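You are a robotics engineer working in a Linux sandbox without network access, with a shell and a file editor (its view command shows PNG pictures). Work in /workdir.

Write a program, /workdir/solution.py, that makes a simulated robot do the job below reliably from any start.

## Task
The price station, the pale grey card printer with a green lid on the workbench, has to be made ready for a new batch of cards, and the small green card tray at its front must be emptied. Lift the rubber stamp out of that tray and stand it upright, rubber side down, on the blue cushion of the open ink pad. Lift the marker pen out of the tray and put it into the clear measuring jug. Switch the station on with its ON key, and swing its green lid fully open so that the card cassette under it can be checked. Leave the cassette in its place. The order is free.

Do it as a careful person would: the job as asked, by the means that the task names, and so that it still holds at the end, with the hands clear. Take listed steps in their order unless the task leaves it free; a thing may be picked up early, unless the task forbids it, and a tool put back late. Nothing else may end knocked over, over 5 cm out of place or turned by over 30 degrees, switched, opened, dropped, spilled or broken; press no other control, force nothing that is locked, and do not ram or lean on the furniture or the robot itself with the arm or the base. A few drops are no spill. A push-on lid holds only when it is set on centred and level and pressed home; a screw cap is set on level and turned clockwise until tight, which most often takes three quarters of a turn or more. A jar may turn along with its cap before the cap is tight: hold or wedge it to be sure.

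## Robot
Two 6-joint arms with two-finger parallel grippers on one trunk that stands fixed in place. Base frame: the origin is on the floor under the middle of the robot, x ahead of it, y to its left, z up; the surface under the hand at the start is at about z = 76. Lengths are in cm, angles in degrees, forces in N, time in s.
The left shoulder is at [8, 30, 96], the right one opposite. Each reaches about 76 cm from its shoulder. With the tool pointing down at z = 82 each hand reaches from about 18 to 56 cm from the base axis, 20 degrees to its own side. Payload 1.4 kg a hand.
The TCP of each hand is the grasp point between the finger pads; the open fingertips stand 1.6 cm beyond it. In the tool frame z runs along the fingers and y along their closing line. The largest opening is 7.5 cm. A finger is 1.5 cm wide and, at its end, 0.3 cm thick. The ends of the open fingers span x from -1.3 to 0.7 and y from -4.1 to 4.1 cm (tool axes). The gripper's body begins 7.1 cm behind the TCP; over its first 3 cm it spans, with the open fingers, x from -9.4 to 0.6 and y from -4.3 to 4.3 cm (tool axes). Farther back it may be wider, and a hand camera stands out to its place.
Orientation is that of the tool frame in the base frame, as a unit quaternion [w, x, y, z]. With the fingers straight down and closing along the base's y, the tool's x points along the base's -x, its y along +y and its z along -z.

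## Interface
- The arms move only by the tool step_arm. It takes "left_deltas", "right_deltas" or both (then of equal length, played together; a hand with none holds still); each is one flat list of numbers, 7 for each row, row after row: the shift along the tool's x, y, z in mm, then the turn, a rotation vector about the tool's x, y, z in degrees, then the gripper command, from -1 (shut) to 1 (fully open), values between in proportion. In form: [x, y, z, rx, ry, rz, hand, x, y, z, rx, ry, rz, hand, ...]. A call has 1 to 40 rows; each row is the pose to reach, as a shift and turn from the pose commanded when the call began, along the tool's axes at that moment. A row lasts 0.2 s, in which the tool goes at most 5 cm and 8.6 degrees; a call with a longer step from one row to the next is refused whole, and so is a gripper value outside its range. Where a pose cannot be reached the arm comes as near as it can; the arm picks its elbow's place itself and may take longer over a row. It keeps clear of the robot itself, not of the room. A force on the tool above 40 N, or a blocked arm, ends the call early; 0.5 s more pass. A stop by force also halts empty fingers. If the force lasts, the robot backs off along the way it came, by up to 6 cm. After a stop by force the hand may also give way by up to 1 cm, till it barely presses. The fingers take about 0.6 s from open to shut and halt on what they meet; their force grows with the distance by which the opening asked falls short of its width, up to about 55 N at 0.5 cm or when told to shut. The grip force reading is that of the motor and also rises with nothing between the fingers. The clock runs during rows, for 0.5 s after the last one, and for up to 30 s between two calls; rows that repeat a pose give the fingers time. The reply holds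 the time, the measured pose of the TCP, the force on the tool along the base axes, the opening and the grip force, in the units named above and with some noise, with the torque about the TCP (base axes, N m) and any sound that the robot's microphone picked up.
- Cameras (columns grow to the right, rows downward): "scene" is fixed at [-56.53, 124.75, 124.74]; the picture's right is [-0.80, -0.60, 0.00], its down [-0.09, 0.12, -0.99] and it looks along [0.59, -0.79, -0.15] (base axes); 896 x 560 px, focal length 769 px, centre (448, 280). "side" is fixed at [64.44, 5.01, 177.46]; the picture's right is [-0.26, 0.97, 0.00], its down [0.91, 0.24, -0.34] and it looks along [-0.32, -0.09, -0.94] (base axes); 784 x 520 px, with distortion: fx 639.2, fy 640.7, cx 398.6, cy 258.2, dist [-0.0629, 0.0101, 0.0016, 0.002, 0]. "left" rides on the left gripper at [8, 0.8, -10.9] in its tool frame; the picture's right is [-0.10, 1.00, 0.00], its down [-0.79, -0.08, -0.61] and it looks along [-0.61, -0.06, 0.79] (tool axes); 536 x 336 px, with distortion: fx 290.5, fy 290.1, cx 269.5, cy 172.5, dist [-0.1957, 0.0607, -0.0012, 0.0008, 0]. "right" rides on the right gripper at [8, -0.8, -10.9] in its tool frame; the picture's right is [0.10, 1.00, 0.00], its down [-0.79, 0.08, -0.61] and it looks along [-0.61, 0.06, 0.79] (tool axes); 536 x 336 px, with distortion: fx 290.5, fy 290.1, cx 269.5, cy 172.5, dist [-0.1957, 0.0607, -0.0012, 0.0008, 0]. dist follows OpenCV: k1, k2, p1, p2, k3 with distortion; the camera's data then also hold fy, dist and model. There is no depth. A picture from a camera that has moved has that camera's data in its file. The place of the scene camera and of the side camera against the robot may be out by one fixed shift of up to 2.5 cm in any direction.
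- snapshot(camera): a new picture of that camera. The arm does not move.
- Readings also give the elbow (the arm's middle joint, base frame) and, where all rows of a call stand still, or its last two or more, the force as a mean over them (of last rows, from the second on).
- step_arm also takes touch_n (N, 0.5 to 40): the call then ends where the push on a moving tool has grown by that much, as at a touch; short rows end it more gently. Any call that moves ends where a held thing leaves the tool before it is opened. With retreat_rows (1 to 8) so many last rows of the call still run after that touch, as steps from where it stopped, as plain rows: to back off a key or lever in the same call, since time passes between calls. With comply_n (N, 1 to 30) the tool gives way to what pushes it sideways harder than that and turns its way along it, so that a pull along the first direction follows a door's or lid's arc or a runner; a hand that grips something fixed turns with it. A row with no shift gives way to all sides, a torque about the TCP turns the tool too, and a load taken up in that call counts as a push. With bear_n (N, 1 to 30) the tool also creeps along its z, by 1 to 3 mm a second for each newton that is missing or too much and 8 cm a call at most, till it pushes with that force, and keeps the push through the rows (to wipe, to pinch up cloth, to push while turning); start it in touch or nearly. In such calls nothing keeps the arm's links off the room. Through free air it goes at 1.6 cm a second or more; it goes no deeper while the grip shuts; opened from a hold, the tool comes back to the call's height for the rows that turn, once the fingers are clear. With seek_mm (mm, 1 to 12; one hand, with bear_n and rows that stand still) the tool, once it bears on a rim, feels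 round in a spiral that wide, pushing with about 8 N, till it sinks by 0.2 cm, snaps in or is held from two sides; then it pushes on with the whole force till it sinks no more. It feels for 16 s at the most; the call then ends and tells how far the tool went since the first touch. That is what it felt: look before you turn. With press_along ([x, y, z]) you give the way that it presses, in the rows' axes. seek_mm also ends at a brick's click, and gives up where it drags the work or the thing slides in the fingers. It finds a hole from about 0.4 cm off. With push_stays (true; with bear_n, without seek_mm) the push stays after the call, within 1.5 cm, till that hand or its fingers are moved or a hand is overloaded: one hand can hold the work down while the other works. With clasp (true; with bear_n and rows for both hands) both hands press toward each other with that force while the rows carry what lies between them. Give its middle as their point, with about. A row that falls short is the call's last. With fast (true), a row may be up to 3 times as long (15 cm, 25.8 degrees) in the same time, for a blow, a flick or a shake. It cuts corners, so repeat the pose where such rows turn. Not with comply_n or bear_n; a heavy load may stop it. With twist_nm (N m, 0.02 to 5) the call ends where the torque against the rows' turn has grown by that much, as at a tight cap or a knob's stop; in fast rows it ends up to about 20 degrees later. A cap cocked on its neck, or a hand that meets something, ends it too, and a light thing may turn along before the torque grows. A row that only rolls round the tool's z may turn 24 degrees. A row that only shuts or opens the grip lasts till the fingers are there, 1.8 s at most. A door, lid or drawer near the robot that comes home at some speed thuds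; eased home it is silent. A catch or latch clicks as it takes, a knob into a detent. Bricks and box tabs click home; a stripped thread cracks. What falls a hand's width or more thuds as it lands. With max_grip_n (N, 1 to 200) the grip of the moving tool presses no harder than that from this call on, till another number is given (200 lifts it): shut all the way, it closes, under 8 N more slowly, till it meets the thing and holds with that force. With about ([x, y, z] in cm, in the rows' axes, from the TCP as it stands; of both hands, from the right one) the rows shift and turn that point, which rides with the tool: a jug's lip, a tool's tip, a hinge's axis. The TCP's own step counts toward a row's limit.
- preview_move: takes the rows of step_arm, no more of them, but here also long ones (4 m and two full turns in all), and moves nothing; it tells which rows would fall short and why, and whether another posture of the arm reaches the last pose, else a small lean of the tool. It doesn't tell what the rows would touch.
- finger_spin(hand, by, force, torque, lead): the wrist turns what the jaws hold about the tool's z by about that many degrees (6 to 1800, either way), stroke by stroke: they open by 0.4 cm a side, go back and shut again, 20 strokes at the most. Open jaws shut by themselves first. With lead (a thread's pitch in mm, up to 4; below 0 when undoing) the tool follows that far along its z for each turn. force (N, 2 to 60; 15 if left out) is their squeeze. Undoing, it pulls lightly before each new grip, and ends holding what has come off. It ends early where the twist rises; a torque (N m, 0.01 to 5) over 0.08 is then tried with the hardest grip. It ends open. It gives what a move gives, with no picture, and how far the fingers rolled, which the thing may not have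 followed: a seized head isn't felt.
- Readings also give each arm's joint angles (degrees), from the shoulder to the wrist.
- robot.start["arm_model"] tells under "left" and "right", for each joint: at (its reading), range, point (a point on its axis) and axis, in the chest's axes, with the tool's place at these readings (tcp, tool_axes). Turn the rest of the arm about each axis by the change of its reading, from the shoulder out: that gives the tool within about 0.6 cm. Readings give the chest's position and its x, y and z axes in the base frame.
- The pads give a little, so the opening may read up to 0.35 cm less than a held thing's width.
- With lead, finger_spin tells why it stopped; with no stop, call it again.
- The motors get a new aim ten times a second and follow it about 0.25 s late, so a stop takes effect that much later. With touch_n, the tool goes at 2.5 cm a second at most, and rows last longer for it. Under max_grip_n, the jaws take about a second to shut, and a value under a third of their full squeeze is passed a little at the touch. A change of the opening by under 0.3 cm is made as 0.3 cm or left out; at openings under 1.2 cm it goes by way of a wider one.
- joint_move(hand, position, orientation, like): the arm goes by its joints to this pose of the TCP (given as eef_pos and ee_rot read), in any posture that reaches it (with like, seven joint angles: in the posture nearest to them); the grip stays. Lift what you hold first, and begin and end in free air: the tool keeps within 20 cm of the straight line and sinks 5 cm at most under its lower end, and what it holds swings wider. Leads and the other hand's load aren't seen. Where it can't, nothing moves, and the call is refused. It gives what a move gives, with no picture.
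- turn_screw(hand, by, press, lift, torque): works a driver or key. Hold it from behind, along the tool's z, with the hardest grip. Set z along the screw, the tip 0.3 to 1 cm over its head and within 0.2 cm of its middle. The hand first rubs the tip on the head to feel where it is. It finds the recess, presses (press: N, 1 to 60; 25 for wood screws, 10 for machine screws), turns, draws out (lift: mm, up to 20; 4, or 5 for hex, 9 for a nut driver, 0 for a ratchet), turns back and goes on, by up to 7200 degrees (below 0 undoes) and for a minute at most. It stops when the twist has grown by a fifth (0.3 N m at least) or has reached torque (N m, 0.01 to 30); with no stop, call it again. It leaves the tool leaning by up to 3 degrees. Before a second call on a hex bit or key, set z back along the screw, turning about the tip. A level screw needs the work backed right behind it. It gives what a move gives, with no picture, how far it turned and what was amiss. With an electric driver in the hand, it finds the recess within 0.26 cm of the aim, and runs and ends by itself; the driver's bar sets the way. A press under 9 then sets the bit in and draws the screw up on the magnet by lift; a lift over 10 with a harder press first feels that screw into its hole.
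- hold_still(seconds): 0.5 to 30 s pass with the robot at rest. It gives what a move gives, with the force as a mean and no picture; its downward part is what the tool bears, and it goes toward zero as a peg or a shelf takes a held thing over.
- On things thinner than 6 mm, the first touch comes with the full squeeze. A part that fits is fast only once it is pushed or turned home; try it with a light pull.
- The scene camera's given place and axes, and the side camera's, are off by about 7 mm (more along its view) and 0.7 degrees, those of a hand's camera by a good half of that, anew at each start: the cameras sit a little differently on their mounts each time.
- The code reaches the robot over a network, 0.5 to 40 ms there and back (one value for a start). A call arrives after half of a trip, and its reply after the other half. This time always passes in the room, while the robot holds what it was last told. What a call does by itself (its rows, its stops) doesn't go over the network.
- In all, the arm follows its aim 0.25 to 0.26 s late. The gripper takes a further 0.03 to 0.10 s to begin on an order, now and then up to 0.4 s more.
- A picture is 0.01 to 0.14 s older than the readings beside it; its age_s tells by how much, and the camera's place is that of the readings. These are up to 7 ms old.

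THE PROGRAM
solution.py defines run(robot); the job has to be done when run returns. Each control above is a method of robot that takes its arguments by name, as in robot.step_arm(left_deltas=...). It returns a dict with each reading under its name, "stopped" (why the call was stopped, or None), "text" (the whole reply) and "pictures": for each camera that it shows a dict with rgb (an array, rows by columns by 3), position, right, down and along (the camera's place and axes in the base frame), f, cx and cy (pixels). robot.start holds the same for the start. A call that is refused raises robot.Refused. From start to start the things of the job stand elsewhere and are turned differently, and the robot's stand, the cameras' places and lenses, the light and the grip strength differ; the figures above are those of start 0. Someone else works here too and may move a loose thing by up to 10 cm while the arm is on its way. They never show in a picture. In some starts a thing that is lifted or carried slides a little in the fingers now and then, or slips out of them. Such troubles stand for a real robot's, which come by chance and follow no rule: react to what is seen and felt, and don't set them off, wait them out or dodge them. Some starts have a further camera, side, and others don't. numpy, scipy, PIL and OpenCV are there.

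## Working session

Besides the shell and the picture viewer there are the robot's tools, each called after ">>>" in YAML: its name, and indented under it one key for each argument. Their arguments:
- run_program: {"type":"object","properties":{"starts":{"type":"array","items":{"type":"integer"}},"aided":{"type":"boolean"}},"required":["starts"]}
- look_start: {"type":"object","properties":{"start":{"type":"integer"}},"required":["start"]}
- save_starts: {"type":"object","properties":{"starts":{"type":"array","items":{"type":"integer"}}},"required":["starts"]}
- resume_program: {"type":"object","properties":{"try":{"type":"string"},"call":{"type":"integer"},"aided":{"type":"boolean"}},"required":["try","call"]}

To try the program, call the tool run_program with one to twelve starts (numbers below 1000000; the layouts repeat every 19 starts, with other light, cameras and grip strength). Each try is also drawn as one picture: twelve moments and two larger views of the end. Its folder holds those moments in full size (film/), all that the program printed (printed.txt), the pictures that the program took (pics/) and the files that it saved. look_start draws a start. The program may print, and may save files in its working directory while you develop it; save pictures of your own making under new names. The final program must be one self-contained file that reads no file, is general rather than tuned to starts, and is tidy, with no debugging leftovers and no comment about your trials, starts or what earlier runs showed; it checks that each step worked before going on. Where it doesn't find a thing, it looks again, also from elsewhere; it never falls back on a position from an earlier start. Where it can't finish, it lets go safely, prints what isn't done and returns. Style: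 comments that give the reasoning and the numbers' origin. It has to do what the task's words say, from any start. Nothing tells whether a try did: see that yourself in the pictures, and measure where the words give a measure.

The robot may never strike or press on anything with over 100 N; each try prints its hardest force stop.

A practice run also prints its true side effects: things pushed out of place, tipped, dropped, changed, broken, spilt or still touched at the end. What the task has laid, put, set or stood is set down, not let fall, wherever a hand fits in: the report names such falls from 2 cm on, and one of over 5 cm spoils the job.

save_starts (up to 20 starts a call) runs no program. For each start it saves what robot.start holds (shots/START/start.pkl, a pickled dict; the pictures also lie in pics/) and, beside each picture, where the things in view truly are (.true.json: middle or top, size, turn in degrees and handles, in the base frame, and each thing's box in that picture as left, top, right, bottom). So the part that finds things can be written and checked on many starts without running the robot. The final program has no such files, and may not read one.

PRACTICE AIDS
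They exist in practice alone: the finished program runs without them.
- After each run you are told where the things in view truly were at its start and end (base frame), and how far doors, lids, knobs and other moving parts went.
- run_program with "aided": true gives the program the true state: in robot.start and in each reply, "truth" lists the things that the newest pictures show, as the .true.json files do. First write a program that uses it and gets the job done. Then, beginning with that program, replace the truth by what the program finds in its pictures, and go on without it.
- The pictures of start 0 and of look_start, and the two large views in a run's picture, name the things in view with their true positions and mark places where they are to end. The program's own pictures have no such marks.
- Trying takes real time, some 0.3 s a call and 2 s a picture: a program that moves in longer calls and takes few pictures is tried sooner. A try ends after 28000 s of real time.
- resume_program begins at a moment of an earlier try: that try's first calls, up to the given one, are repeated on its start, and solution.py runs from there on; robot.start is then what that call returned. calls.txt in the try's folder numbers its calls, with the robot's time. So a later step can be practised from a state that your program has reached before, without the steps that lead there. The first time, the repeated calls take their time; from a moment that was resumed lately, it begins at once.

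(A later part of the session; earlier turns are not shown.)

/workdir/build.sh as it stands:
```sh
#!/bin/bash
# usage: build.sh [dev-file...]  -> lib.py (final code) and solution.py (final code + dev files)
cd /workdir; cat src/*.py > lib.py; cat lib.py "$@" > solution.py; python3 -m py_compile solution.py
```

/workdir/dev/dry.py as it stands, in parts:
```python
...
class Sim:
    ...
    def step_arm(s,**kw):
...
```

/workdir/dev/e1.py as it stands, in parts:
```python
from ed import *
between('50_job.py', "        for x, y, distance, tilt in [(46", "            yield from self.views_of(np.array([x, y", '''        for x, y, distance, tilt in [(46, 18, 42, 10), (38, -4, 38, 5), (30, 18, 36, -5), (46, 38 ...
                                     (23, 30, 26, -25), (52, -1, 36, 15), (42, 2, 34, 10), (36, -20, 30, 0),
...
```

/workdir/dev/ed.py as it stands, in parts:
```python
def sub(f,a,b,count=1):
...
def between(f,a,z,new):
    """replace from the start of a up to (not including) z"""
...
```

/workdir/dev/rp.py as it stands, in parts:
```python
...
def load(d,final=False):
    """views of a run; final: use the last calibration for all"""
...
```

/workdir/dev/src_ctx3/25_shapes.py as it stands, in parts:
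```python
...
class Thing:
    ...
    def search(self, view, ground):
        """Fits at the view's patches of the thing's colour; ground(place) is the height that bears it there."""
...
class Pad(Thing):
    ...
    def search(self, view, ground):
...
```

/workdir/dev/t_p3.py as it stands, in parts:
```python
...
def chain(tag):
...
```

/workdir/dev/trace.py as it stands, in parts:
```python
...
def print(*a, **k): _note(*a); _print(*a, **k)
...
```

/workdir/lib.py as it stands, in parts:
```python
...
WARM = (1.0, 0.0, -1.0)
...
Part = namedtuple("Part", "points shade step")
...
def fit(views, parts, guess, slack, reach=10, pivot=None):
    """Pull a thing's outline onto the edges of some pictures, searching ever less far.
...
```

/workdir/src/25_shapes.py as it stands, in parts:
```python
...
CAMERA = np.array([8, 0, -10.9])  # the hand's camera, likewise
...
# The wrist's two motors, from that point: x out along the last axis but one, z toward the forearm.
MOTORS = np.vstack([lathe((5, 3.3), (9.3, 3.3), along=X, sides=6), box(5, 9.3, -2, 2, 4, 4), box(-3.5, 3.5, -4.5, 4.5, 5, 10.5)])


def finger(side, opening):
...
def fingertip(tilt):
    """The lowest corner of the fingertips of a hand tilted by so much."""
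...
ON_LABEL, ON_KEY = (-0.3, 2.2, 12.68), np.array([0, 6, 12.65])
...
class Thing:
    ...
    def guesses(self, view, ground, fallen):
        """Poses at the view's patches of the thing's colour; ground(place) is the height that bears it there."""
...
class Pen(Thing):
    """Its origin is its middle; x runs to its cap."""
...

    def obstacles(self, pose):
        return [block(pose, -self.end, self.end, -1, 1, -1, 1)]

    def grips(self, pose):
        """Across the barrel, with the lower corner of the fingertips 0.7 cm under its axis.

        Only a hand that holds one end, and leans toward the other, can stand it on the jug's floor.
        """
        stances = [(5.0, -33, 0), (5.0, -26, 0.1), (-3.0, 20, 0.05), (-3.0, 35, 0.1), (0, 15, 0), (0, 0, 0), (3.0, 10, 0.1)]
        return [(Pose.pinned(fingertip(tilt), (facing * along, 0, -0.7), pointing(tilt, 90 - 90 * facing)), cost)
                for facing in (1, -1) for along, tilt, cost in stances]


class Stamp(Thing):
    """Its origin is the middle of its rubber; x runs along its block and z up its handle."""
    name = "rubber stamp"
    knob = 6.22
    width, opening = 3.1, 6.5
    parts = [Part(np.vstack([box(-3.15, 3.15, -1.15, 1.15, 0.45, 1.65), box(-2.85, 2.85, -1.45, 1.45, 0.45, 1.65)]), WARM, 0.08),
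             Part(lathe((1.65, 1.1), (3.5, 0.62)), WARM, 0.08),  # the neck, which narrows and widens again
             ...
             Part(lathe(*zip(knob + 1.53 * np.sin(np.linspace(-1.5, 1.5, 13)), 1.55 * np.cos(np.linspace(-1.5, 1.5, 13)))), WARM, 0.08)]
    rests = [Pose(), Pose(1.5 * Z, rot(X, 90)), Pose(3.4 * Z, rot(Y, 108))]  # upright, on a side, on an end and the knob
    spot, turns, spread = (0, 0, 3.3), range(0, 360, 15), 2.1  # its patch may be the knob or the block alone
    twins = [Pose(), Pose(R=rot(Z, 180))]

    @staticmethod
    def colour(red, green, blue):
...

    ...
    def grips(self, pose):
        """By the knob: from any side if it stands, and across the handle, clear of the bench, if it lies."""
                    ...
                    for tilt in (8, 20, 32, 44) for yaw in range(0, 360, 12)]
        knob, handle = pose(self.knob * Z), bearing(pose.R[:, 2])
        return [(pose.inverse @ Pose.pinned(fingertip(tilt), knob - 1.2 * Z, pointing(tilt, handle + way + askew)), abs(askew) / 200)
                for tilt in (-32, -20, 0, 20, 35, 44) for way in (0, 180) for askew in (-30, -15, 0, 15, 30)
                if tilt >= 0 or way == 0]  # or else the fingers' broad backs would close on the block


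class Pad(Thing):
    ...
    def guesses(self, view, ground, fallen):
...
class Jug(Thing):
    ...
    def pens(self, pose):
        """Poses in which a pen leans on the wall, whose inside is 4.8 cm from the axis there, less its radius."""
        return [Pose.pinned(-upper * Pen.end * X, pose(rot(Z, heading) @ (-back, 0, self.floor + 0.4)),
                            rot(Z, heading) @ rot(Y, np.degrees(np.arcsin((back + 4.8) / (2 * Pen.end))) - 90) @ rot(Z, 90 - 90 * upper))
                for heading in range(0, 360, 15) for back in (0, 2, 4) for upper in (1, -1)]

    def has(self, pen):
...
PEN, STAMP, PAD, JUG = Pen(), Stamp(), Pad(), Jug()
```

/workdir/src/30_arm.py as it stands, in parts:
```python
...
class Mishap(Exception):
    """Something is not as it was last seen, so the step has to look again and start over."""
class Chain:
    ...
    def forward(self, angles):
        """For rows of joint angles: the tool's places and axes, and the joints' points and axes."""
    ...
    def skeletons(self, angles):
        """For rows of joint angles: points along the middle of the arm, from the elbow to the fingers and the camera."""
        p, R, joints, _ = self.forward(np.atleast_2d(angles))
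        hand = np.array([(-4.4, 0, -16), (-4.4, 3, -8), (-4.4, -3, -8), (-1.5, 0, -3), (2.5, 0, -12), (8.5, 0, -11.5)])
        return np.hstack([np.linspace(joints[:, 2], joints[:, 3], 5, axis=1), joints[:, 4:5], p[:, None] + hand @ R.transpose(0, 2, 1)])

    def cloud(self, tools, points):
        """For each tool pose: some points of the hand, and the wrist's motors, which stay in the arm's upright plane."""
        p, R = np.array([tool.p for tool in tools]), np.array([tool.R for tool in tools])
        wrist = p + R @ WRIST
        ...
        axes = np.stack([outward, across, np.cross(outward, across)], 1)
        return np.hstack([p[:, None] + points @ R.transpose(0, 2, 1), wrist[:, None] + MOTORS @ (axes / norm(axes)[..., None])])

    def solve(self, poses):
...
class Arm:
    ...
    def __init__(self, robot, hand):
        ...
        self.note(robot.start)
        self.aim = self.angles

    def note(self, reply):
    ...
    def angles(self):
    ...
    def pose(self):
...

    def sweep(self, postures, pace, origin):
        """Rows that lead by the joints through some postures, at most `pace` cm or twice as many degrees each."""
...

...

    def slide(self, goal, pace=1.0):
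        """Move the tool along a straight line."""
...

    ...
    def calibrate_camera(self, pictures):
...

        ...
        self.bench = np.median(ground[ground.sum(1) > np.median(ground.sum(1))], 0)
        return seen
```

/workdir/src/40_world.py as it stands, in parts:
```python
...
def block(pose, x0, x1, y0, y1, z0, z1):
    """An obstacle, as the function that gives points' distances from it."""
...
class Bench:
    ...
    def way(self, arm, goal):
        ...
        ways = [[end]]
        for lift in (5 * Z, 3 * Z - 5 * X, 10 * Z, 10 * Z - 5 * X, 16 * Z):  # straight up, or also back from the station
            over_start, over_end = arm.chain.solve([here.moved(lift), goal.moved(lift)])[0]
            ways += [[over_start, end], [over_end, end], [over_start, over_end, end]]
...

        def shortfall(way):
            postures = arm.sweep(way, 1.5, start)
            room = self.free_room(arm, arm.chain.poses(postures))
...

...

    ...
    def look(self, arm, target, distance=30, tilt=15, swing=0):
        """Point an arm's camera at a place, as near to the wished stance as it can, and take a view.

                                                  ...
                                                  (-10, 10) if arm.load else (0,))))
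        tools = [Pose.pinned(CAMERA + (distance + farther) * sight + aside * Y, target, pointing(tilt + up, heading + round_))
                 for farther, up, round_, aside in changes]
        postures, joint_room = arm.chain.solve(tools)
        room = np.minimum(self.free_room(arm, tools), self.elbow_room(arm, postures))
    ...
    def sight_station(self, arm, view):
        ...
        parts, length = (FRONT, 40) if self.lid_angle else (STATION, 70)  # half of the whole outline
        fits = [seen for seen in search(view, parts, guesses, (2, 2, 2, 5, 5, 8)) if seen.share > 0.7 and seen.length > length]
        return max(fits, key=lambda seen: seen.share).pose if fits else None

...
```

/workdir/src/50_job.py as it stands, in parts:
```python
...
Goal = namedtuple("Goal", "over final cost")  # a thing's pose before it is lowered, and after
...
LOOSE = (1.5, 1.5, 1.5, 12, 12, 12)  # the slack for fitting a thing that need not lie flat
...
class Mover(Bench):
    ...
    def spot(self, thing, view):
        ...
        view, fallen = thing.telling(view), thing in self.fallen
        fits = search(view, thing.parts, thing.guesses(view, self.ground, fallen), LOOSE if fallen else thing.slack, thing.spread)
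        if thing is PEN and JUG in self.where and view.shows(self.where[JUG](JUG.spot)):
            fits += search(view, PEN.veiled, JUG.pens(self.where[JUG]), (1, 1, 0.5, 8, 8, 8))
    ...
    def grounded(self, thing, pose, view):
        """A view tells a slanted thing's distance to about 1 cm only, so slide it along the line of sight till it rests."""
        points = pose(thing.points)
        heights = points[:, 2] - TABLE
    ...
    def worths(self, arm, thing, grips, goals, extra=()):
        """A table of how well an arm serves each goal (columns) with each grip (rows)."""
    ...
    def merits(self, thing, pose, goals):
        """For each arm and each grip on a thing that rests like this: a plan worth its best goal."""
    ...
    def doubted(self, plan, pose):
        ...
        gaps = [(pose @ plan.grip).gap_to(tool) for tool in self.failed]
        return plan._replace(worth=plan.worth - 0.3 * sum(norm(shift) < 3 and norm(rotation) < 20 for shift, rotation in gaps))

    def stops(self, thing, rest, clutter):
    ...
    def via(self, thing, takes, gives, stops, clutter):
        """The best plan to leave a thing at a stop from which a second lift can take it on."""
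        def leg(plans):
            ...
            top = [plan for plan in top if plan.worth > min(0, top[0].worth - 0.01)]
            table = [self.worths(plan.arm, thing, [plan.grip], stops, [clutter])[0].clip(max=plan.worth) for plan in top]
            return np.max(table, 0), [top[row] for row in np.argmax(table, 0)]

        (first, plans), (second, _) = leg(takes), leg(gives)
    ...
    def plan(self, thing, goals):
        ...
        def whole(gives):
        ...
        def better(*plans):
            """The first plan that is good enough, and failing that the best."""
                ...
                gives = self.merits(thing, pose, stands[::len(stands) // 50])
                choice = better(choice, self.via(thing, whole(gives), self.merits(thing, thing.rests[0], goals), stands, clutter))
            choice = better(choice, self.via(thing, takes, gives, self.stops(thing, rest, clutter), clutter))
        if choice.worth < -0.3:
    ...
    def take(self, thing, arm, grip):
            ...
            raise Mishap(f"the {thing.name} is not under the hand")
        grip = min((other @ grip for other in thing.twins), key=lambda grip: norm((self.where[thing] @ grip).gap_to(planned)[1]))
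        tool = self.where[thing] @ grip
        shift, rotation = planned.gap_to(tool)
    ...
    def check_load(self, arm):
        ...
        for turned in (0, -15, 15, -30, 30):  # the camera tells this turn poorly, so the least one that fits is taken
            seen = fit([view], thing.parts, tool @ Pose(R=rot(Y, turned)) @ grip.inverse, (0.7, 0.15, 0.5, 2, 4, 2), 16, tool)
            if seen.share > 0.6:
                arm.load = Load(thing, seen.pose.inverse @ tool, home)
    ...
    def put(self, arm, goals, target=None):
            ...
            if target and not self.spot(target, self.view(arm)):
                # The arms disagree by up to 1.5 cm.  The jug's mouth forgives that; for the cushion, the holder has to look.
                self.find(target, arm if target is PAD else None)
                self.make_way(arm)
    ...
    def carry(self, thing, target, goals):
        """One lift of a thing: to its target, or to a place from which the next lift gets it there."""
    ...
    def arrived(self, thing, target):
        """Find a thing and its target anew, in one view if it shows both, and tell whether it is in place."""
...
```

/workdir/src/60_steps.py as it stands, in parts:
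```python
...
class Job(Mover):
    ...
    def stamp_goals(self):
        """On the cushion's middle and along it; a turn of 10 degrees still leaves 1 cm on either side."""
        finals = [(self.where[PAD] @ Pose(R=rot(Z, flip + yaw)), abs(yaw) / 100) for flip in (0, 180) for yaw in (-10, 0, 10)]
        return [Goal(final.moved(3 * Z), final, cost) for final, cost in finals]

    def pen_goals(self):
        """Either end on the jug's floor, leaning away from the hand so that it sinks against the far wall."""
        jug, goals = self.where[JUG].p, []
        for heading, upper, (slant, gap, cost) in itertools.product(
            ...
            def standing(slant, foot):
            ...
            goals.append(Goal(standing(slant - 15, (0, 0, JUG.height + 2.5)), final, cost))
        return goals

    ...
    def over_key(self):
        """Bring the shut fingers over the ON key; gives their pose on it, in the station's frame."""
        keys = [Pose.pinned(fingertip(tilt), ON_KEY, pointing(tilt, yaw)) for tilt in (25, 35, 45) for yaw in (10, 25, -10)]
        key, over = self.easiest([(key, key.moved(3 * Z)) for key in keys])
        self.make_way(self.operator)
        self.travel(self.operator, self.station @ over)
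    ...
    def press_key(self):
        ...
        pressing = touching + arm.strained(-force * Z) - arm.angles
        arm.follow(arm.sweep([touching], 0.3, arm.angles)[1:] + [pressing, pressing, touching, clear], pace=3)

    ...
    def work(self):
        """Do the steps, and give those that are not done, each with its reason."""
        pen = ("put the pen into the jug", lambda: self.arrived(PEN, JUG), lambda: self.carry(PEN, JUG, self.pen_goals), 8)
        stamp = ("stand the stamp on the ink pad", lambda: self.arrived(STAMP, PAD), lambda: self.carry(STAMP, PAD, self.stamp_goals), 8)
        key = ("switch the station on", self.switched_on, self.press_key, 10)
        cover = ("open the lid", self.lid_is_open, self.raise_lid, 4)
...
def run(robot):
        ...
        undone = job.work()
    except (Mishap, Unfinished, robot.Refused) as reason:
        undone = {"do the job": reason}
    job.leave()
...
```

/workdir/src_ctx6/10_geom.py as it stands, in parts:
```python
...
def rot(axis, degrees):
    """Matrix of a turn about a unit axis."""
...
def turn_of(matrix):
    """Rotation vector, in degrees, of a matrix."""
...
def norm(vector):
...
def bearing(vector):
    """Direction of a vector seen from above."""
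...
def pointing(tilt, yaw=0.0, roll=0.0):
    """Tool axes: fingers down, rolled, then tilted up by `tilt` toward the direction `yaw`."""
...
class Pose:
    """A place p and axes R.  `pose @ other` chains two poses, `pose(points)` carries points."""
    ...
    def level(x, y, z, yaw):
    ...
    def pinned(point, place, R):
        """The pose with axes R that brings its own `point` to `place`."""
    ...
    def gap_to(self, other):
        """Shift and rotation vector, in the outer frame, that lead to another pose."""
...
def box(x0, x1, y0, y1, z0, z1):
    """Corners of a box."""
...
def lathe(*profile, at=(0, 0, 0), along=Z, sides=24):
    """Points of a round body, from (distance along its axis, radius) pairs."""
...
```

```bash
cd /workdir/dev; cat > /tmp/e4.py <<'EOF'
import sys; sys.path.insert(0,'/workdir/dev')
from ed import *
p='/workdir/src/10_geom.py'; s=open(p).read().rstrip('\n')+'\n'; open(p,'w').write(s)
F='25_shapes.py'
sub(F,'''MOTORS = np.vstack([lathe((5, 3.3), (9.3, 3.3), along=X, sides=6), box(5, 9.3, -2, 2, 4, 4), box(-3.5, 3.5, -4.5, 4.5, 5, 10.5)])
''','''MOTORS = np.vstack([lathe((5, 3.3), (9.3, 3.3), along=X, sides=6), box(5, 9.3, -2, 2, 4, 4),
                    box(-3.5, 3.5, -4.5, 4.5, 5, 10.5)])
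''')
sub(F,'''        stances = [(5.0, -33, 0), (5.0, -26, 0.1), (-3.0, 20, 0.05), (-3.0, 35, 0.1), (0, 15, 0), (0, 0, 0), (3.0, 10, 0.1)]
''','''        stances = [(5, -33, 0), (5, -26, 0.1), (-3, 20, 0.05), (-3, 35, 0.1), (0, 15, 0), (0, 0, 0), (3, 10, 0.1)]
''')
between(F,'''    knob = 6.22
''','''    rests = [Pose(), Pose(1.5''','''    knob = 6.22  # the height of its middle
    width, opening = 3.1, 6.5
    latitudes = np.linspace(-1.5, 1.5, 13)
    parts = [Part(points, WARM, 0.08) for points in (
        np.vstack([box(-3.15, 3.15, -1.15, 1.15, 0.45, 1.65), box(-2.85, 2.85, -1.45, 1.45, 0.45, 1.65)]),  # block
        lathe((1.65, 1.1), (3.5, 0.62)),  # the neck, which narrows
        lathe((3.5, 0.62), (5.6, 1.38)),  # and widens again
        lathe(*zip(knob + 1.53 * np.sin(latitudes), 1.55 * np.cos(latitudes))))]
''')
sub(F,'''  # upright, on a side, on an end and the knob
''','''  # upright, on a side, on an end
''')
sub(F,'''        knob, handle = pose(self.knob * Z), bearing(pose.R[:, 2])
        return [(pose.inverse @ Pose.pinned(fingertip(tilt), knob - 1.2 * Z, pointing(tilt, handle + way + askew)), abs(askew) / 200)
''','''        under_knob, handle = pose(self.knob * Z) - 1.2 * Z, bearing(pose.R[:, 2])
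        return [(pose.inverse @ Pose.pinned(fingertip(tilt), under_knob, pointing(tilt, handle + way + askew)),
                 abs(askew) / 200)
''')
sub(F,'''        return [Pose.pinned(-upper * Pen.end * X, pose(rot(Z, heading) @ (-back, 0, self.floor + 0.4)),
                            rot(Z, heading) @ rot(Y, np.degrees(np.arcsin((back + 4.8) / (2 * Pen.end))) - 90) @ rot(Z, 90 - 90 * upper))
                for heading in range(0, 360, 15) for back in (0, 2, 4) for upper in (1, -1)]
''','''        slants = {back: np.degrees(np.arcsin((back + 4.8) / (2 * Pen.end))) for back in (0, 2, 4)}
        return [pose @ Pose(R=rot(Z, heading)) @ PEN.standing((-back, 0, self.floor + 0.4), slant, upper)
                for heading in range(0, 360, 15) for back, slant in slants.items() for upper in (1, -1)]
''')
sub(F,'''    def obstacles(self, pose):
        return [block(pose, -self.end,''','''    def standing(self, foot, slant, upper):
        """On one end, leaning toward x; the cap is on top if `upper` is 1, and below if it is -1."""
        return Pose.pinned(-upper * self.end * X, np.array(foot), rot(Y, slant - 90) @ rot(Z, 90 - 90 * upper))

    def obstacles(self, pose):
        return [block(pose, -self.end,''')
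F='30_arm.py'
sub(F,'''        """For rows of joint angles: points along the middle of the arm, from the elbow to the fingers and the camera."""
''','''        """For rows of joint angles: points along the arm's middle, from the elbow to the fingers and the camera."""
''')
sub(F,'''        return np.hstack([np.linspace(joints[:, 2], joints[:, 3], 5, axis=1), joints[:, 4:5], p[:, None] + hand @ R.transpose(0, 2, 1)])
''','''        forearm = np.linspace(joints[:, 2], joints[:, 3], 5, axis=1)
        return np.hstack([forearm, joints[:, 4:5], p[:, None] + hand @ R.transpose(0, 2, 1)])
''')
sub(F,'''        """For each tool pose: some points of the hand, and the wrist's motors, which stay in the arm's upright plane."""
''','''        """For each tool pose: some points of the hand, and the wrist's motors, which keep to the arm's plane."""
''')
sub(F,'''        return np.hstack([p[:, None] + points @ R.transpose(0, 2, 1), wrist[:, None] + MOTORS @ (axes / norm(axes)[..., None])])
''','''        motors = wrist[:, None] + MOTORS @ (axes / norm(axes)[..., None])
        return np.hstack([p[:, None] + points @ R.transpose(0, 2, 1), motors])
''')
sub(F,'''        self.aim = self.angles
''','')
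between(F,'''    def sweep(self, postures, pace, origin):''','''    def slide(''','''    def sweep(self, postures, pace):
        """Rows that lead by the joints through some postures, at most `pace` cm or twice as many degrees each."""
        rows = [self.angles]
        for posture in postures:
            p, R = self.chain.forward(np.linspace(rows[-1], posture, 11))[:2]
            longest = max(norm(np.diff(p, axis=0)).max(), norm(turn_of(R[1:] @ R[:-1].transpose(0, 2, 1))).max() / 2)
            rows += list(np.linspace(rows[-1], posture, int(10 * longest / pace) + 2)[1:])
        return rows

    def follow(self, postures, pace=1.0, **options):
        """Run through postures, given as true joint angles.

        The steps are reckoned from where the tool is, and the robot adds them to where it was told
        to be.  So the lead that the soft joints need against sag and friction is carried along.
        """
        poses = self.chain.poses(self.sweep([*postures, postures[-1]], pace) - self.errors)
        for first in range(0, len(poses) - 1, 40):  # a call takes 40 rows
            steps = [poses[first].inverse @ pose for pose in poses[first + 1:first + 41]]
            deltas = [float(value) for step in steps for value in (*10 * step.p, *turn_of(step.R), self.grip)]
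            try:
                self.note(self.robot.step_arm(**{f"{self.hand}_deltas": deltas}, **options))
            except self.robot.Refused as refusal:
                raise Mishap(f"a move of the {self.hand} arm was refused: {refusal}") from refusal
            if self.reply["stopped"]:
                raise Mishap(f"the {self.hand} arm was stopped: {self.reply['stopped']}")
            if "out of reach" in self.reply["text"]:
                break  # the call ended short, so the next one's steps would start from the wrong pose

''')
sub(F,'''        return seen
''','')
F='40_world.py'
sub(F,'arm.sweep(way, 1.5, start)','arm.sweep(way, 1.5)')
sub(F,'''        for lift in (5 * Z, 3 * Z - 5 * X, 10 * Z, 10 * Z - 5 * X, 16 * Z):  # straight up, or also back from the station
''','''        for lift in (5 * Z, 3 * Z - 5 * X, 10 * Z, 10 * Z - 5 * X, 16 * Z):  # up, or also back from the station
''')
sub(F,'''        tools = [Pose.pinned(CAMERA + (distance + farther) * sight + aside * Y, target, pointing(tilt + up, heading + round_))
''','''        tools = [Pose.pinned(CAMERA + (distance + farther) * sight + aside * Y, target,
                             pointing(tilt + up, heading + round_))
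''')
sub(F,'''        fits = [seen for seen in search(view, parts, guesses, (2, 2, 2, 5, 5, 8)) if seen.share > 0.7 and seen.length > length]
''','''        fits = search(view, parts, guesses, slack=(2, 2, 2, 5, 5, 8))
        fits = [seen for seen in fits if seen.share > 0.7 and seen.length > length]
''')
F='50_job.py'
sub(F,'''        fits = search(view, thing.parts, thing.guesses(view, self.ground, fallen), LOOSE if fallen else thing.slack, thing.spread)
''','''        guesses = thing.guesses(view, self.ground, fallen)
        fits = search(view, thing.parts, guesses, LOOSE if fallen else thing.slack, thing.spread)
''')
sub(F,'''        """A view tells a slanted thing's distance to about 1 cm only, so slide it along the line of sight till it rests."""
''','''        """A view tells a slanted thing's distance to 1 cm only, so slide it along the line of sight till it rests."""
''')
sub(F,'''        return plan._replace(worth=plan.worth - 0.3 * sum(norm(shift) < 3 and norm(rotation) < 20 for shift, rotation in gaps))
''','''        failures = sum(norm(shift) < 3 and norm(rotation) < 20 for shift, rotation in gaps)
        return plan._replace(worth=plan.worth - 0.3 * failures)
''')
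sub(F,'''            table = [self.worths(plan.arm, thing, [plan.grip], stops, [clutter])[0].clip(max=plan.worth) for plan in top]
''','''            table = [self.worths(plan.arm, thing, [plan.grip], stops, [clutter])[0].clip(max=plan.worth)
                     for plan in top]
''')
sub(F,'''                choice = better(choice, self.via(thing, whole(gives), self.merits(thing, thing.rests[0], goals), stands, clutter))
''','''                onward = self.merits(thing, thing.rests[0], goals)
                choice = better(choice, self.via(thing, whole(gives), onward, stands, clutter))
''')
sub(F,'''        grip = min((other @ grip for other in thing.twins), key=lambda grip: norm((self.where[thing] @ grip).gap_to(planned)[1]))
''','''        grip = min((twin @ grip for twin in thing.twins),
                   key=lambda grip: norm((self.where[thing] @ grip).gap_to(planned)[1]))
''')
sub(F,'''            seen = fit([view], thing.parts, tool @ Pose(R=rot(Y, turned)) @ grip.inverse, (0.7, 0.15, 0.5, 2, 4, 2), 16, tool)
''','''            guess = tool @ Pose(R=rot(Y, turned)) @ grip.inverse
            seen = fit([view], thing.parts, guess, slack=(0.7, 0.15, 0.5, 2, 4, 2), reach=16, pivot=tool)
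''')
sub(F,'''                # The arms disagree by up to 1.5 cm.  The jug's mouth forgives that; for the cushion, the holder has to look.
''','''                # The two arms may disagree by 1.5 cm.  The jug's mouth forgives that, but the cushion does not.
''')
F='60_steps.py'
sub(F,'''        finals = [(self.where[PAD] @ Pose(R=rot(Z, flip + yaw)), abs(yaw) / 100) for flip in (0, 180) for yaw in (-10, 0, 10)]
''','''        finals = [(self.where[PAD] @ Pose(R=rot(Z, flip + yaw)), abs(yaw) / 100)
                  for flip in (0, 180) for yaw in (-10, 0, 10)]
''')
between(F,'''        jug, goals = self.where[JUG].p, []''','''        return goals''','''        # A pen that leans toward the hand has to be let go from a gap over the floor, which costs more.
        leanings = [(20, 0, 0), (12, 0, 0.05), (4, 0, 0.1), (-5, 1, 0.4), (-12, 2, 0.55)]  # slant, gap, cost
        goals = []
        for heading, upper, (slant, gap, cost) in itertools.product(range(-75, 91, 15), (1, -1), leanings):
            jug, sine = Pose.level(*self.where[JUG].p, heading), np.sin(np.radians(slant))
            # The foot is set back so that the hand, 11.5 cm up the pen, is 1.5 cm past the jug's axis.
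            foot = (np.clip(1.5 - 11.5 * sine, -2.4, 2.4), 0, JUG.floor + PEN.radius * abs(sine) + gap)
            over = PEN.standing((0, 0, JUG.height + 2.5), slant - 15, upper)
            goals.append(Goal(jug @ over, jug @ PEN.standing(foot, slant, upper), cost))
''')
sub(F,'''        keys = [Pose.pinned(fingertip(tilt), ON_KEY, pointing(tilt, yaw)) for tilt in (25, 35, 45) for yaw in (10, 25, -10)]
''','''        keys = [Pose.pinned(fingertip(tilt), ON_KEY, pointing(tilt, yaw))
                for tilt in (25, 35, 45) for yaw in (10, 25, -10)]
''')
sub(F,'arm.sweep([touching], 0.3, arm.angles)','arm.sweep([touching], 0.3)')
sub(F,'''        pen = ("put the pen into the jug", lambda: self.arrived(PEN, JUG), lambda: self.carry(PEN, JUG, self.pen_goals), 8)
        stamp = ("stand the stamp on the ink pad", lambda: self.arrived(STAMP, PAD), lambda: self.carry(STAMP, PAD, self.stamp_goals), 8)
''','''        def moving(thing, target, goals):
            """A thing may need two lifts, and each slip costs one or two more."""
            return lambda: self.arrived(thing, target), lambda: self.carry(thing, target, goals), 12

        pen = ("put the pen into the jug", *moving(PEN, JUG, self.pen_goals))
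        stamp = ("stand the stamp on the ink pad", *moving(STAMP, PAD, self.stamp_goals))
''')
sub(F,'''    except (Mishap, Unfinished, robot.Refused) as reason:
''','''    except Exception as reason:  # whatever it is, the hands still have to let go and draw back
''')
EOF
python3 /tmp/e4.py; cd ..; ./build.sh; awk 'length>120{print FILENAME":"FNR": "length}' src/*.py; cd dev; python3 - <<'EOF'
# the refactored poses must equal the old ones
import sys,types,glob,numpy as np,pickle
sys.path.insert(0,'/workdir'); import lib
old=types.ModuleType('old'); exec(''.join(open(f).read() for f in sorted(glob.glob('/workdir/src_ctx6/*.py'))),old.__dict__)
def flat(ps): return np.array([[*p.p,*p.R.ravel()] for p in ps])
class R: start=pickle.load(open('/workdir/shots/0/start.pkl','rb'))
out=[]
for m in (old,lib):
    j=m.Job(R); j.where[m.JUG]=m.Pose((50,10,76)); g=j.pen_goals()
    out.append([flat(x.over for x in g),flat(x.final for x in g),flat(m.JUG.pens(j.where[m.JUG])),m.STAMP.points,flat(x[0] for x in m.STAMP.grips(m.STAMP.rests[1])),m.MOTORS])
print([abs(a-b).max() for a,b in zip(*out)])
EOF
```

```text
[np.float64(7.105427357601002e-15), np.float64(1.4210854715202004e-14), np.float64(1.4210854715202004e-14), np.float64(0.0), np.float64(0.0), np.float64(0.0)]
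```

```bash
cd /workdir; ./build.sh dev/log.py dev/trace.py; python3 - <<'EOF'
import ast,re
s=open('/workdir/lib.py').read(); t=ast.parse(s)
names=set()
for n in ast.walk(t):
    if isinstance(n,(ast.FunctionDef,ast.ClassDef)): names.add(n.name)
    if isinstance(n,ast.Name) and isinstance(n.ctx,ast.Store): names.add(n.id)
    if isinstance(n,ast.Attribute) and isinstance(n.ctx,ast.Store): names.add(n.attr)
    if isinstance(n,ast.arg): names.add(n.arg)
loads={n.id for n in ast.walk(t) if isinstance(n,ast.Name) and isinstance(n.ctx,ast.Load)}|{n.attr for n in ast.walk(t) if isinstance(n,ast.Attribute) and isinstance(n.ctx,ast.Load)}
print('unused',names-loads); print('multi-view fits:',re.findall(r'fit\((?!\[view\])[^\n]*',s))
EOF
cd dev; export OMP_NUM_THREADS=1; python3 dry.py 0,2 2>&1 | cut -c1-170
```

```text
unused {'__call__', '__matmul__', 'run', '_'}
multi-view fits: ['fit(views, parts, guess, slack, reach=10, pivot=None):', "fit(): what is left of an arm's errors, and the steps between guesses"]
0/0 J53,15 P30,5 penl0.68>40,-3 penl0.72 ampr0.98 L26   |  17s
1/0 J53,32 P32,13 penr0.69>40,-3 penl0.72 ampr0.98 L25   |  16s
2/0 J49,26 P30,22 penl0.69>40,-9 penl0.72 ampr0.89 L25   |  16s
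3/0 J41,23 P31,-4 penl0.63>40,-6 c0.33 penl0.72 ampr0.98 L25   | jug 1.1 l@-15,42,14#19 14s
4/0 J52,30 P31,34 penl0.69>40,-3 penl0.72 ampl0.95 L29   |  17s
5/0 J57,13 P31,13 penr0.68>49,-6 penl0.72 ampr0.98 L25   |  15s
6/0 J49,8 P34,-6 penr0.64>31,12 penl0.72 ampr0.98 L25   |  16s
7/0 J50,30 P33,23 penr0.69>40,-9 penl0.72 ampr0.95 L25   |  17s
8/0 J64,22 P32,20 penr0.69>46,-6 penl0.72 ampr0.95 L27   |  18s
9/0 J51,12 P30,25 penr0.68>43,-6 penl0.72 ampr0.59 L27   | body 1.0 takerubr@-7,-3,11#18 19s
10/0 J53,20 P37,20 penr0.69>40,-12 penl0.72 ampr0.91 L25   |  18s
11/0 J52,6 P29,6 penr0.68>40,-6 penl0.72 ampr0.98 L27   |  21s
12/0 J54,14 P30,-1 penr0.66>37,12 penl0.72 ampr0.98 L26   |  18s
13/0 J54,15 P38,40 penr0.68>49,-6 penl0.72 ampr0.95>43,-9 ampl0.99 L30   |  25s
14/0 J54,22 P29,31 penr0.69>40,-12 penl0.72 ampl0.35 L29   | body 0.7 takerubl@-6,-2,8#0 26s
15/0 J53,14 P32,15 penl0.68>40,-3 penl0.72 ampr0.98 L27   |  19s
16/0 J56,23 P35,23 penl0.69>40,-9 penl0.72 ampr0.89 L28   |  19s
17/0 J45,14 P27,13 penr0.69>40,-3 penr0.72 ampr0.98 L25   |  19s
18/0 J52,5 P22,20 penr0.69>34,-12 penr0.72 ampr0.98 L27   |  22s
0/2 J56,18 P31,3 penl0.64>37,18 penl0.72 ampr0.98 L26   |  18s
1/2 J61,33 P34,16 penr0.69>40,-3 penl0.72 ampr0.98 L26   |  20s
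2/2 J46,25 P32,19 penl0.69>40,-9 penl0.72 ampr0.89 L25   |  18s
3/2 J46,20 P33,-5 penl0.64>28,15 penl0.72 ampr0.98 L24   |  16s
4/2 J53,35 P24,31 penr0.69>40,-3 penl0.72 ampl0.52 L29   | body 0.9 takerubl@-7,-2,8#10 21s
5/2 J64,9 P31,7 penr0.62>49,-6 penl0.66 ampr0.98 L26   |  18s
6/2 J55,6 P31,0 penr0.69>40,-12 penr0.72 ampr0.98 L26   |  21s
7/2 J47,30 P30,15 penr0.69>40,-9 penl0.72 ampr0.98 L25   | jug 0.1 l@-15,42,14#4 handle 0.1 l@-15,42,14#0 19s
8/2 J65,29 P38,27 penr0.69>46,-6 penl0.72 ampl0.59 L27   | body 1.0 takerubl@-7,-2,8#0 18s
9/2 J48,13 P22,19 penr0.69>40,-12 penr0.72 ampr0.95 L26   |  21s
10/2 J57,23 P39,12 penr0.69>40,-12 penl0.72 ampr0.95 L25   |  18s
11/2 J51,4 P31,8 penr0.69>34,-12 penr0.72 ampr0.98 L26   |  22s
12/2 J55,11 P35,-7 penl0.65>37,15 penl0.72 ampr0.98 L26   |  20s
13/2 J57,19 P37,38 penr0.68>43,-12 penl0.72 ampr0.95>43,-9 ampl0.99 L31   |  28s
14/2 J48,21 P32,36 penr0.69>40,-12 penl0.72 ampr0.96>37,-15 ampl0.99 L31   |  29s
15/2 J60,7 P38,15 penl0.68>40,-3 penl0.72 ampr0.95 L26   |  20s
16/2 J63,27 P36,25 penl0.69>40,-9 penl0.72 ampl0.89 L36   |  24s
17/2 J50,18 P30,10 penl0.69>40,0 penl0.72 ampr0.98 L26   |  20s
18/2 J60,7 P21,26 penr0.68>40,-6 penl0.72 ampr0.93>34,-18 ampl0.96 L34   |  38s
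```

```bash
cd /workdir; ls; cat build.sh; wc -l src/*; ls runs | tail -5
```

```text
__pycache__
build.sh
camu.py
dev
fitfinger.py
fitst.py
fitst2.py
kin.py
lib.py
mont.py
pics
runs
shots
solution.py
src
src_ctx4
src_ctx5
src_ctx6
start0
summ.py
v
vis0.py
zoom.py
#!/bin/bash
# usage: build.sh [dev-file...]  -> lib.py (final code) and solution.py (final code + dev files)
cd /workdir; cat src/*.py > lib.py; cat lib.py "$@" > solution.py; python3 -m py_compile solution.py
  118 src/10_geom.py
  194 src/20_vision.py
  237 src/25_shapes.py
  220 src/30_arm.py
  228 src/40_world.py
  306 src/50_job.py
  202 src/60_steps.py
 1505 total
027_start22
027_start23
027_start24
027_start25
027_start26
```

```bash
cd /workdir; cat src/10_geom* src/20_vision*
```

```text
"""Make the price station ready: stamp onto the ink pad, pen into the jug, ON key, lid open.

Lengths are in cm, angles in degrees, forces in N.  Everything is found with the hand cameras by
fitting a thing's known outline to a picture.  The same fits calibrate the robot at the start: the
fingers show how each camera sits on its mount, and the station shows each arm's joint errors.
"""
import contextlib
import copy
import itertools
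from collections import namedtuple

import cv2
import numpy as np
from scipy.optimize import least_squares
from scipy.spatial.transform import Rotation

# --------------------------------------------------------------------------------------------------
# Geometry
# --------------------------------------------------------------------------------------------------
X, Y, Z = np.eye(3)
TABLE = 76.0  # height of the workbench, from the robot's description


def rot(axis, degrees):
    """Matrix of a turn about a unit axis."""
    x, y, z = axis
    cross = np.array([[0, -z, y], [z, 0, -x], [-y, x, 0]])
    angle = np.radians(degrees)
    return np.eye(3) + np.sin(angle) * cross + (1 - np.cos(angle)) * cross @ cross


def turn(vector):
    """Matrix of a rotation vector given in degrees."""
    return cv2.Rodrigues(np.radians(np.asarray(vector, float)))[0]


def turn_of(matrix):
    """Rotation vector, in degrees, of a matrix."""
    return Rotation.from_matrix(matrix).as_rotvec(degrees=True)


def upright(matrix):
    """The true rotation nearest to axes that were given with rounded figures."""
    return Rotation.from_matrix(matrix).as_matrix()


def norm(vector):
    return np.linalg.norm(vector, axis=-1)


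def bearing(vector):
    """Direction of a vector seen from above."""
    return np.degrees(np.arctan2(vector[1], vector[0]))


def pointing(tilt, yaw=0.0, roll=0.0):
    """Tool axes: fingers down, rolled, then tilted up by `tilt` toward the direction `yaw`."""
    return rot(Z, yaw) @ rot(Y, -tilt) @ rot(Z, roll) @ np.diag([-1.0, 1.0, -1.0])


class Pose:
    """A place p and axes R.  `pose @ other` chains two poses, `pose(points)` carries points."""

    def __init__(self, p=(0, 0, 0), R=np.eye(3)):
        self.p, self.R = np.array(p, float), np.array(R, float)

    @staticmethod
    def level(x, y, z, yaw):
        return Pose((x, y, z), rot(Z, yaw))

    @staticmethod
    def pinned(point, place, R):
        """The pose with axes R that brings its own `point` to `place`."""
        return Pose(place - R @ np.asarray(point, float), R)

    def __matmul__(self, other):
        return Pose(self(other.p), self.R @ other.R)

    def __call__(self, points):
        return np.asarray(points, float) @ self.R.T + self.p

    @property
    def inverse(self):
        return Pose(-self.p @ self.R, self.R.T)

    @property
    def yaw(self):
        return bearing(self.R[:, 0])

    def moved(self, shift, rotation=(0, 0, 0)):
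        """Shifted, and turned about its own origin, along the outer frame's axes."""
        return Pose(self.p + shift, turn(rotation) @ self.R)

    def gap_to(self, other):
        """Shift and rotation vector, in the outer frame, that lead to another pose."""
        return other.p - self.p, turn_of(other.R @ self.R.T)

    def toward(self, other, share):
        shift, rotation = self.gap_to(other)
        return self.moved(share * shift, share * rotation)


def lean(pose):
    """How far a pose's z axis is from upright."""
    return np.degrees(np.arccos(np.clip(pose.R[2, 2], -1, 1)))


def box(x0, x1, y0, y1, z0, z1):
    """Corners of a box."""
    return np.array(list(itertools.product((x0, x1), (y0, y1), (z0, z1))), float)


def lathe(*profile, at=(0, 0, 0), along=Z, sides=24):
    """Points of a round body, from (distance along its axis, radius) pairs."""
    first = X if along[2] else Y
    angles = np.linspace(0, 2 * np.pi, sides, endpoint=False)[:, None]
    circle = np.cos(angles) * first + np.sin(angles) * np.cross(along, first)
    return np.vstack([at + height * along + radius * circle for height, radius in profile])


# --------------------------------------------------------------------------------------------------
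# Seeing: outlines of known shapes are fitted to the edges in a picture
# --------------------------------------------------------------------------------------------------
# A shade weighs the relative changes of red, green and blue.  A step in it across an outline then
# does not depend on the exposure or on the colour cast.
DARK = (-0.3, -0.5, -0.2)
WHITE = (0.0, 0.0, 1.0)  # wood, green plastic and red all reflect little blue
RED = (1.0, -1.0, 0.0)
WARM = (1.0, 0.0, -1.0)
COOL = (-1.0, 0.0, 1.0)
GREEN = (-0.7, 1.0, -0.3)
BLUE = (-0.5, 0.0, 1.0)  # sets blue off from black as well as from wood

# A thing is a list of convex parts, each with the shade in which it exceeds its surroundings and
# the least step in that shade that counts as its edge.
Part = namedtuple("Part", "points shade step")
Outline = namedtuple("Outline", "points tangents weights steps")
Fit = namedtuple("Fit", "pose share length")  # how much of the visible outline was found, and how many cm
SPACING = 0.3  # between the points of an outline


class View:
    """A picture with the pose of its camera (x to the right, y down, z along the view)."""

    def __init__(self, picture, camera, bench=1.0):
        self.camera = camera
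        self.focal = np.array([picture["f"], picture.get("fy", picture["f"])])
        self.centre = np.array([picture["cx"], picture["cy"]])
        self.dist = np.array(picture.get("dist", [0.0] * 5), float)
        rgb = cv2.GaussianBlur(picture["rgb"].astype(np.float32), (0, 0), 0.7)
        # The added tenth of the mean keeps the grain of black areas from turning into colour.
        self.rgb = ((rgb + 0.1 * rgb.mean() + 1) / bench).astype(np.float32)
        self.clear = np.ones(rgb.shape[:2], np.uint8)

    def project(self, points):
        """Pixels of points, by OpenCV's lens model, which only holds near the picture."""
        local = self.camera.inverse(points)
        x, y = np.moveaxis(np.clip(local[..., :2] / np.maximum(local[..., 2:], 1), -1.5, 1.5), -1, 0)
        k1, k2, p1, p2, k3 = self.dist
        r = x * x + y * y
        gain = 1 + r * (k1 + r * (k2 + r * k3))
        bent = (x * gain + 2 * p1 * x * y + p2 * (r + 2 * x * x), y * gain + p1 * (r + 2 * y * y) + 2 * p2 * x * y)
        return np.stack(bent, -1) * self.focal + self.centre

    def onto(self, pixel, height):
        """Where a pixel's ray meets a level plane, or None if it does not point down to it."""
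        flat = cv2.undistortPoints(((pixel - self.centre) / self.focal)[None, None], np.eye(3), self.dist)
        ray = self.camera.R @ np.append(flat, 1)
        return self.camera.p + ray * (height - self.camera.p[2]) / ray[2] if ray[2] < -0.2 else None

    def hide(self, points, margin=4):
        """Leave out what lies behind a convex body, and `margin` pixels round it."""
        hull = cv2.convexHull(self.project(points).round().astype(np.int32))
        cv2.fillConvexPoly(self.clear, hull, 0)
        cv2.polylines(self.clear, [hull], True, 0, 2 * margin)

    def only(self, mask):
        """A copy that leaves out all but the inside of a mask."""
        other = copy.copy(self)
        other.clear = self.clear & cv2.erode(mask.astype(np.uint8), np.ones((5, 5)))
        return other

    def shows(self, points):
        u, v = np.moveaxis(self.project(points).round().astype(int), -1, 0)
        rows, columns = self.clear.shape
        inside = (u > 2) & (u < columns - 3) & (v > 2) & (v < rows - 3) & (self.camera.inverse(points)[..., 2] > 3)
        return inside & (self.clear[v.clip(0, rows - 1), u.clip(0, columns - 1)] > 0)

    def colours(self, pixels):
        """Colours at a two-dimensional array of pixels."""
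        return cv2.remap(self.rgb, pixels.astype(np.float32), None, cv2.INTER_LINEAR, borderMode=cv2.BORDER_REPLICATE)

    def blobs(self, test):
        """Middles of the largest patches whose log colours pass test(red, green, blue)."""
        mask = cv2.morphologyEx(test(*cv2.split(np.log(self.rgb))) * self.clear, cv2.MORPH_OPEN, np.ones((2, 2)))
        mask = cv2.morphologyEx(mask, cv2.MORPH_CLOSE, np.ones((5, 5)))
        _, _, stats, middles = cv2.connectedComponentsWithStats(mask)
        areas = stats[1:, cv2.CC_STAT_AREA]
        return [middles[1 + i] for i in np.argsort(-areas)[:12] if areas[i] >= 30]

    def outline(self, parts, pose, spacing=SPACING):
        """Points every `spacing` cm along the parts' outlines, less those that another part covers."""
        def flat(points):
            local = self.camera.inverse(pose(points))
            return local[:, :2] / np.maximum(local[:, 2:], 1)

        rings = [part.points[cv2.convexHull(flat(part.points).astype(np.float32), returnPoints=False).ravel()]
                 for part in parts]
        polygons = [flat(ring) for ring in rings]
        ranges = [norm(pose(part.points.mean(0)) - self.camera.p) for part in parts]
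        pieces = []
        for i, (part, ring) in enumerate(zip(parts, rings)):
            sides = np.roll(ring, -1, 0) - ring
            lengths = norm(sides) + 1e-9
            ends = np.cumsum(lengths)
            along = np.arange(spacing / 2, ends[-1], spacing)
            side = np.searchsorted(ends, along)
            tangents = sides[side] / lengths[side, None]
            points = ring[side] + tangents * (along - ends[side] + lengths[side])[:, None]
            spots, keep = flat(points), np.ones(len(points), bool)
            for j, polygon in enumerate(polygons):
                if j != i and (ranges[j] < ranges[i] or parts[j].shade == part.shade):
                    way, to_spot = np.roll(polygon, -1, 0) - polygon, spots[:, None] - polygon
                    keep &= (way[:, 0] * to_spot[..., 1] - way[:, 1] * to_spot[..., 0]).min(1) < 0
            count = keep.sum()
            pieces.append((points[keep], tangents[keep], np.tile(part.shade, (count, 1)), np.full(count, part.step)))
        return Outline(*map(np.concatenate, zip(*pieces)))

    def inward(self, outline, pose):
        """The outline's pixels, and unit vectors from them into the part."""
        pixels = self.project(pose(outline.points))
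        way = self.project(pose(outline.points + 0.01 * outline.tangents)) - pixels
        return pixels, way[:, ::-1] * (-1, 1) / (norm(way)[:, None] + 1e-9)

    def edges(self, parts, pose, reach):
        """The best edge within `reach` pixels across each visible outline point.

        Gives the points, the edges' pixels, the normals and whether an edge was there at all.
        """
        outline = self.outline(parts, pose)
        outline = Outline(*(field[self.shows(pose(outline.points))] for field in outline))
        pixels, normals = self.inward(outline, pose)
        if not len(pixels):
            return outline.points, pixels, normals, np.zeros(0, bool)
        offsets = np.arange(-reach - 2, reach + 2.1, 0.5)
        line = pixels[:, None] + offsets[:, None] * normals[:, None]
        beside = normals[:, None, ::-1] * (1, -1)
        colours = sum(self.colours(line + k * beside) for k in (-1, 0, 1)) / 3
        profile = np.einsum("nkc,nc->nk", colours, outline.weights / colours.mean(1))
        rise = profile[:, 6:] - profile[:, :-6]  # over 3 pixels, about the width of the blur
        before, here, after = rise[:, :-2], rise[:, 1:-1], rise[:, 2:]
        offsets = offsets[4:-4]
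        peak = (here >= before) & (here > after) & (here > outline.steps[:, None])
        best = (peak * here * np.exp(-0.5 * (offsets / reach) ** 2)).argmax(1)
        pick = np.arange(len(best)), best
        fine = 0.25 * (before - after)[pick] / np.minimum((before - 2 * here + after)[pick], -1e-6)
        return outline.points, pixels + (offsets[best] + fine.clip(-0.5, 0.5))[:, None] * normals, normals, peak[pick]

    def contrast(self, parts, pose, shifts, depth):
        """For each shift of a thing: how well the shades `depth` cm inside and outside of it agree."""
        outline = self.outline(parts, pose, spacing=0.7)
        points = pose(outline.points) + shifts[:, None]
        across = self.inward(outline, pose)[1] * depth * self.focal[0] / norm(pose.p - self.camera.p)
        pixels, shown = self.project(points), self.shows(points)
        ratios = self.colours(pixels + across) / self.colours(pixels - across)
        rise = np.einsum("snc,nc->sn", np.log(ratios), outline.weights)
        return ((rise / (2 * outline.steps)).clip(-1, 1) * shown).mean(1)


def fit(views, parts, guess, slack, reach=10, pivot=None):
    """Pull a thing's outline onto the edges of some pictures, searching ever less far.

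    `slack` is how far the guess may be off: cm along x, y, z and degrees about them.  These are the
    axes of `pivot`, or else the base's axes at the thing's origin.
    """
    def placed(change):
        return pivot @ Pose(change[:3], turn(change[3:])) @ pivot.inverse @ guess

    def misses(change):
        pose = placed(change)
        return np.concatenate([((view.project(pose(points)) - pixels) * normals).sum(1)[there]
                               for view, (points, pixels, normals, there) in zip(views, edges)])

    pivot = pivot or Pose(guess.p)
    change, stiffness = np.zeros(6), np.diag(1 / np.square(slack))
    for reach in np.geomspace(reach, 2, 9).round():
        edges = [view.edges(parts, placed(change), reach) for view in views]
        miss, width = misses(change), max(0.6, reach / 4)
        slopes = np.stack([(misses(change + 0.01 * unit) - miss) / 0.01 for unit in np.eye(6)], 1)
        step = np.zeros(6)
        for _ in range(6):  # Cauchy weights, so that other things' edges do not pull
            weighted = slopes.T / (width ** 2 + (miss + slopes @ step) ** 2) / 4
            step = -np.linalg.solve(weighted @ slopes + stiffness, weighted @ miss + stiffness @ change)
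        change = change + step
    hits = (abs(misses(change)) < 1.2).sum()
    return Fit(placed(change), hits / max(sum(len(points) for points, *_ in edges), 1), SPACING * hits)


def best(fits):
    return max(fits, key=lambda seen: seen.share ** 2 * seen.length)


def search(view, parts, guesses, slack, spread=0.7, depth=0.5):
    """Fit the most promising of many guesses, each tried up to `spread` cm to all sides."""
    line = np.arange(-spread, spread + 0.01, 1.4 * depth)
    shifts = np.array(list(itertools.product(line, line, [0])))
    ranked = []
    for guess in guesses:
        scores = view.contrast(parts, guess, shifts, depth)
        ranked.append((scores.max(), guess.moved(shifts[scores.argmax()])))
    ranked.sort(key=lambda entry: -entry[0])
    return [fit([view], parts, guess, slack) for _, guess in ranked[:6]]
```

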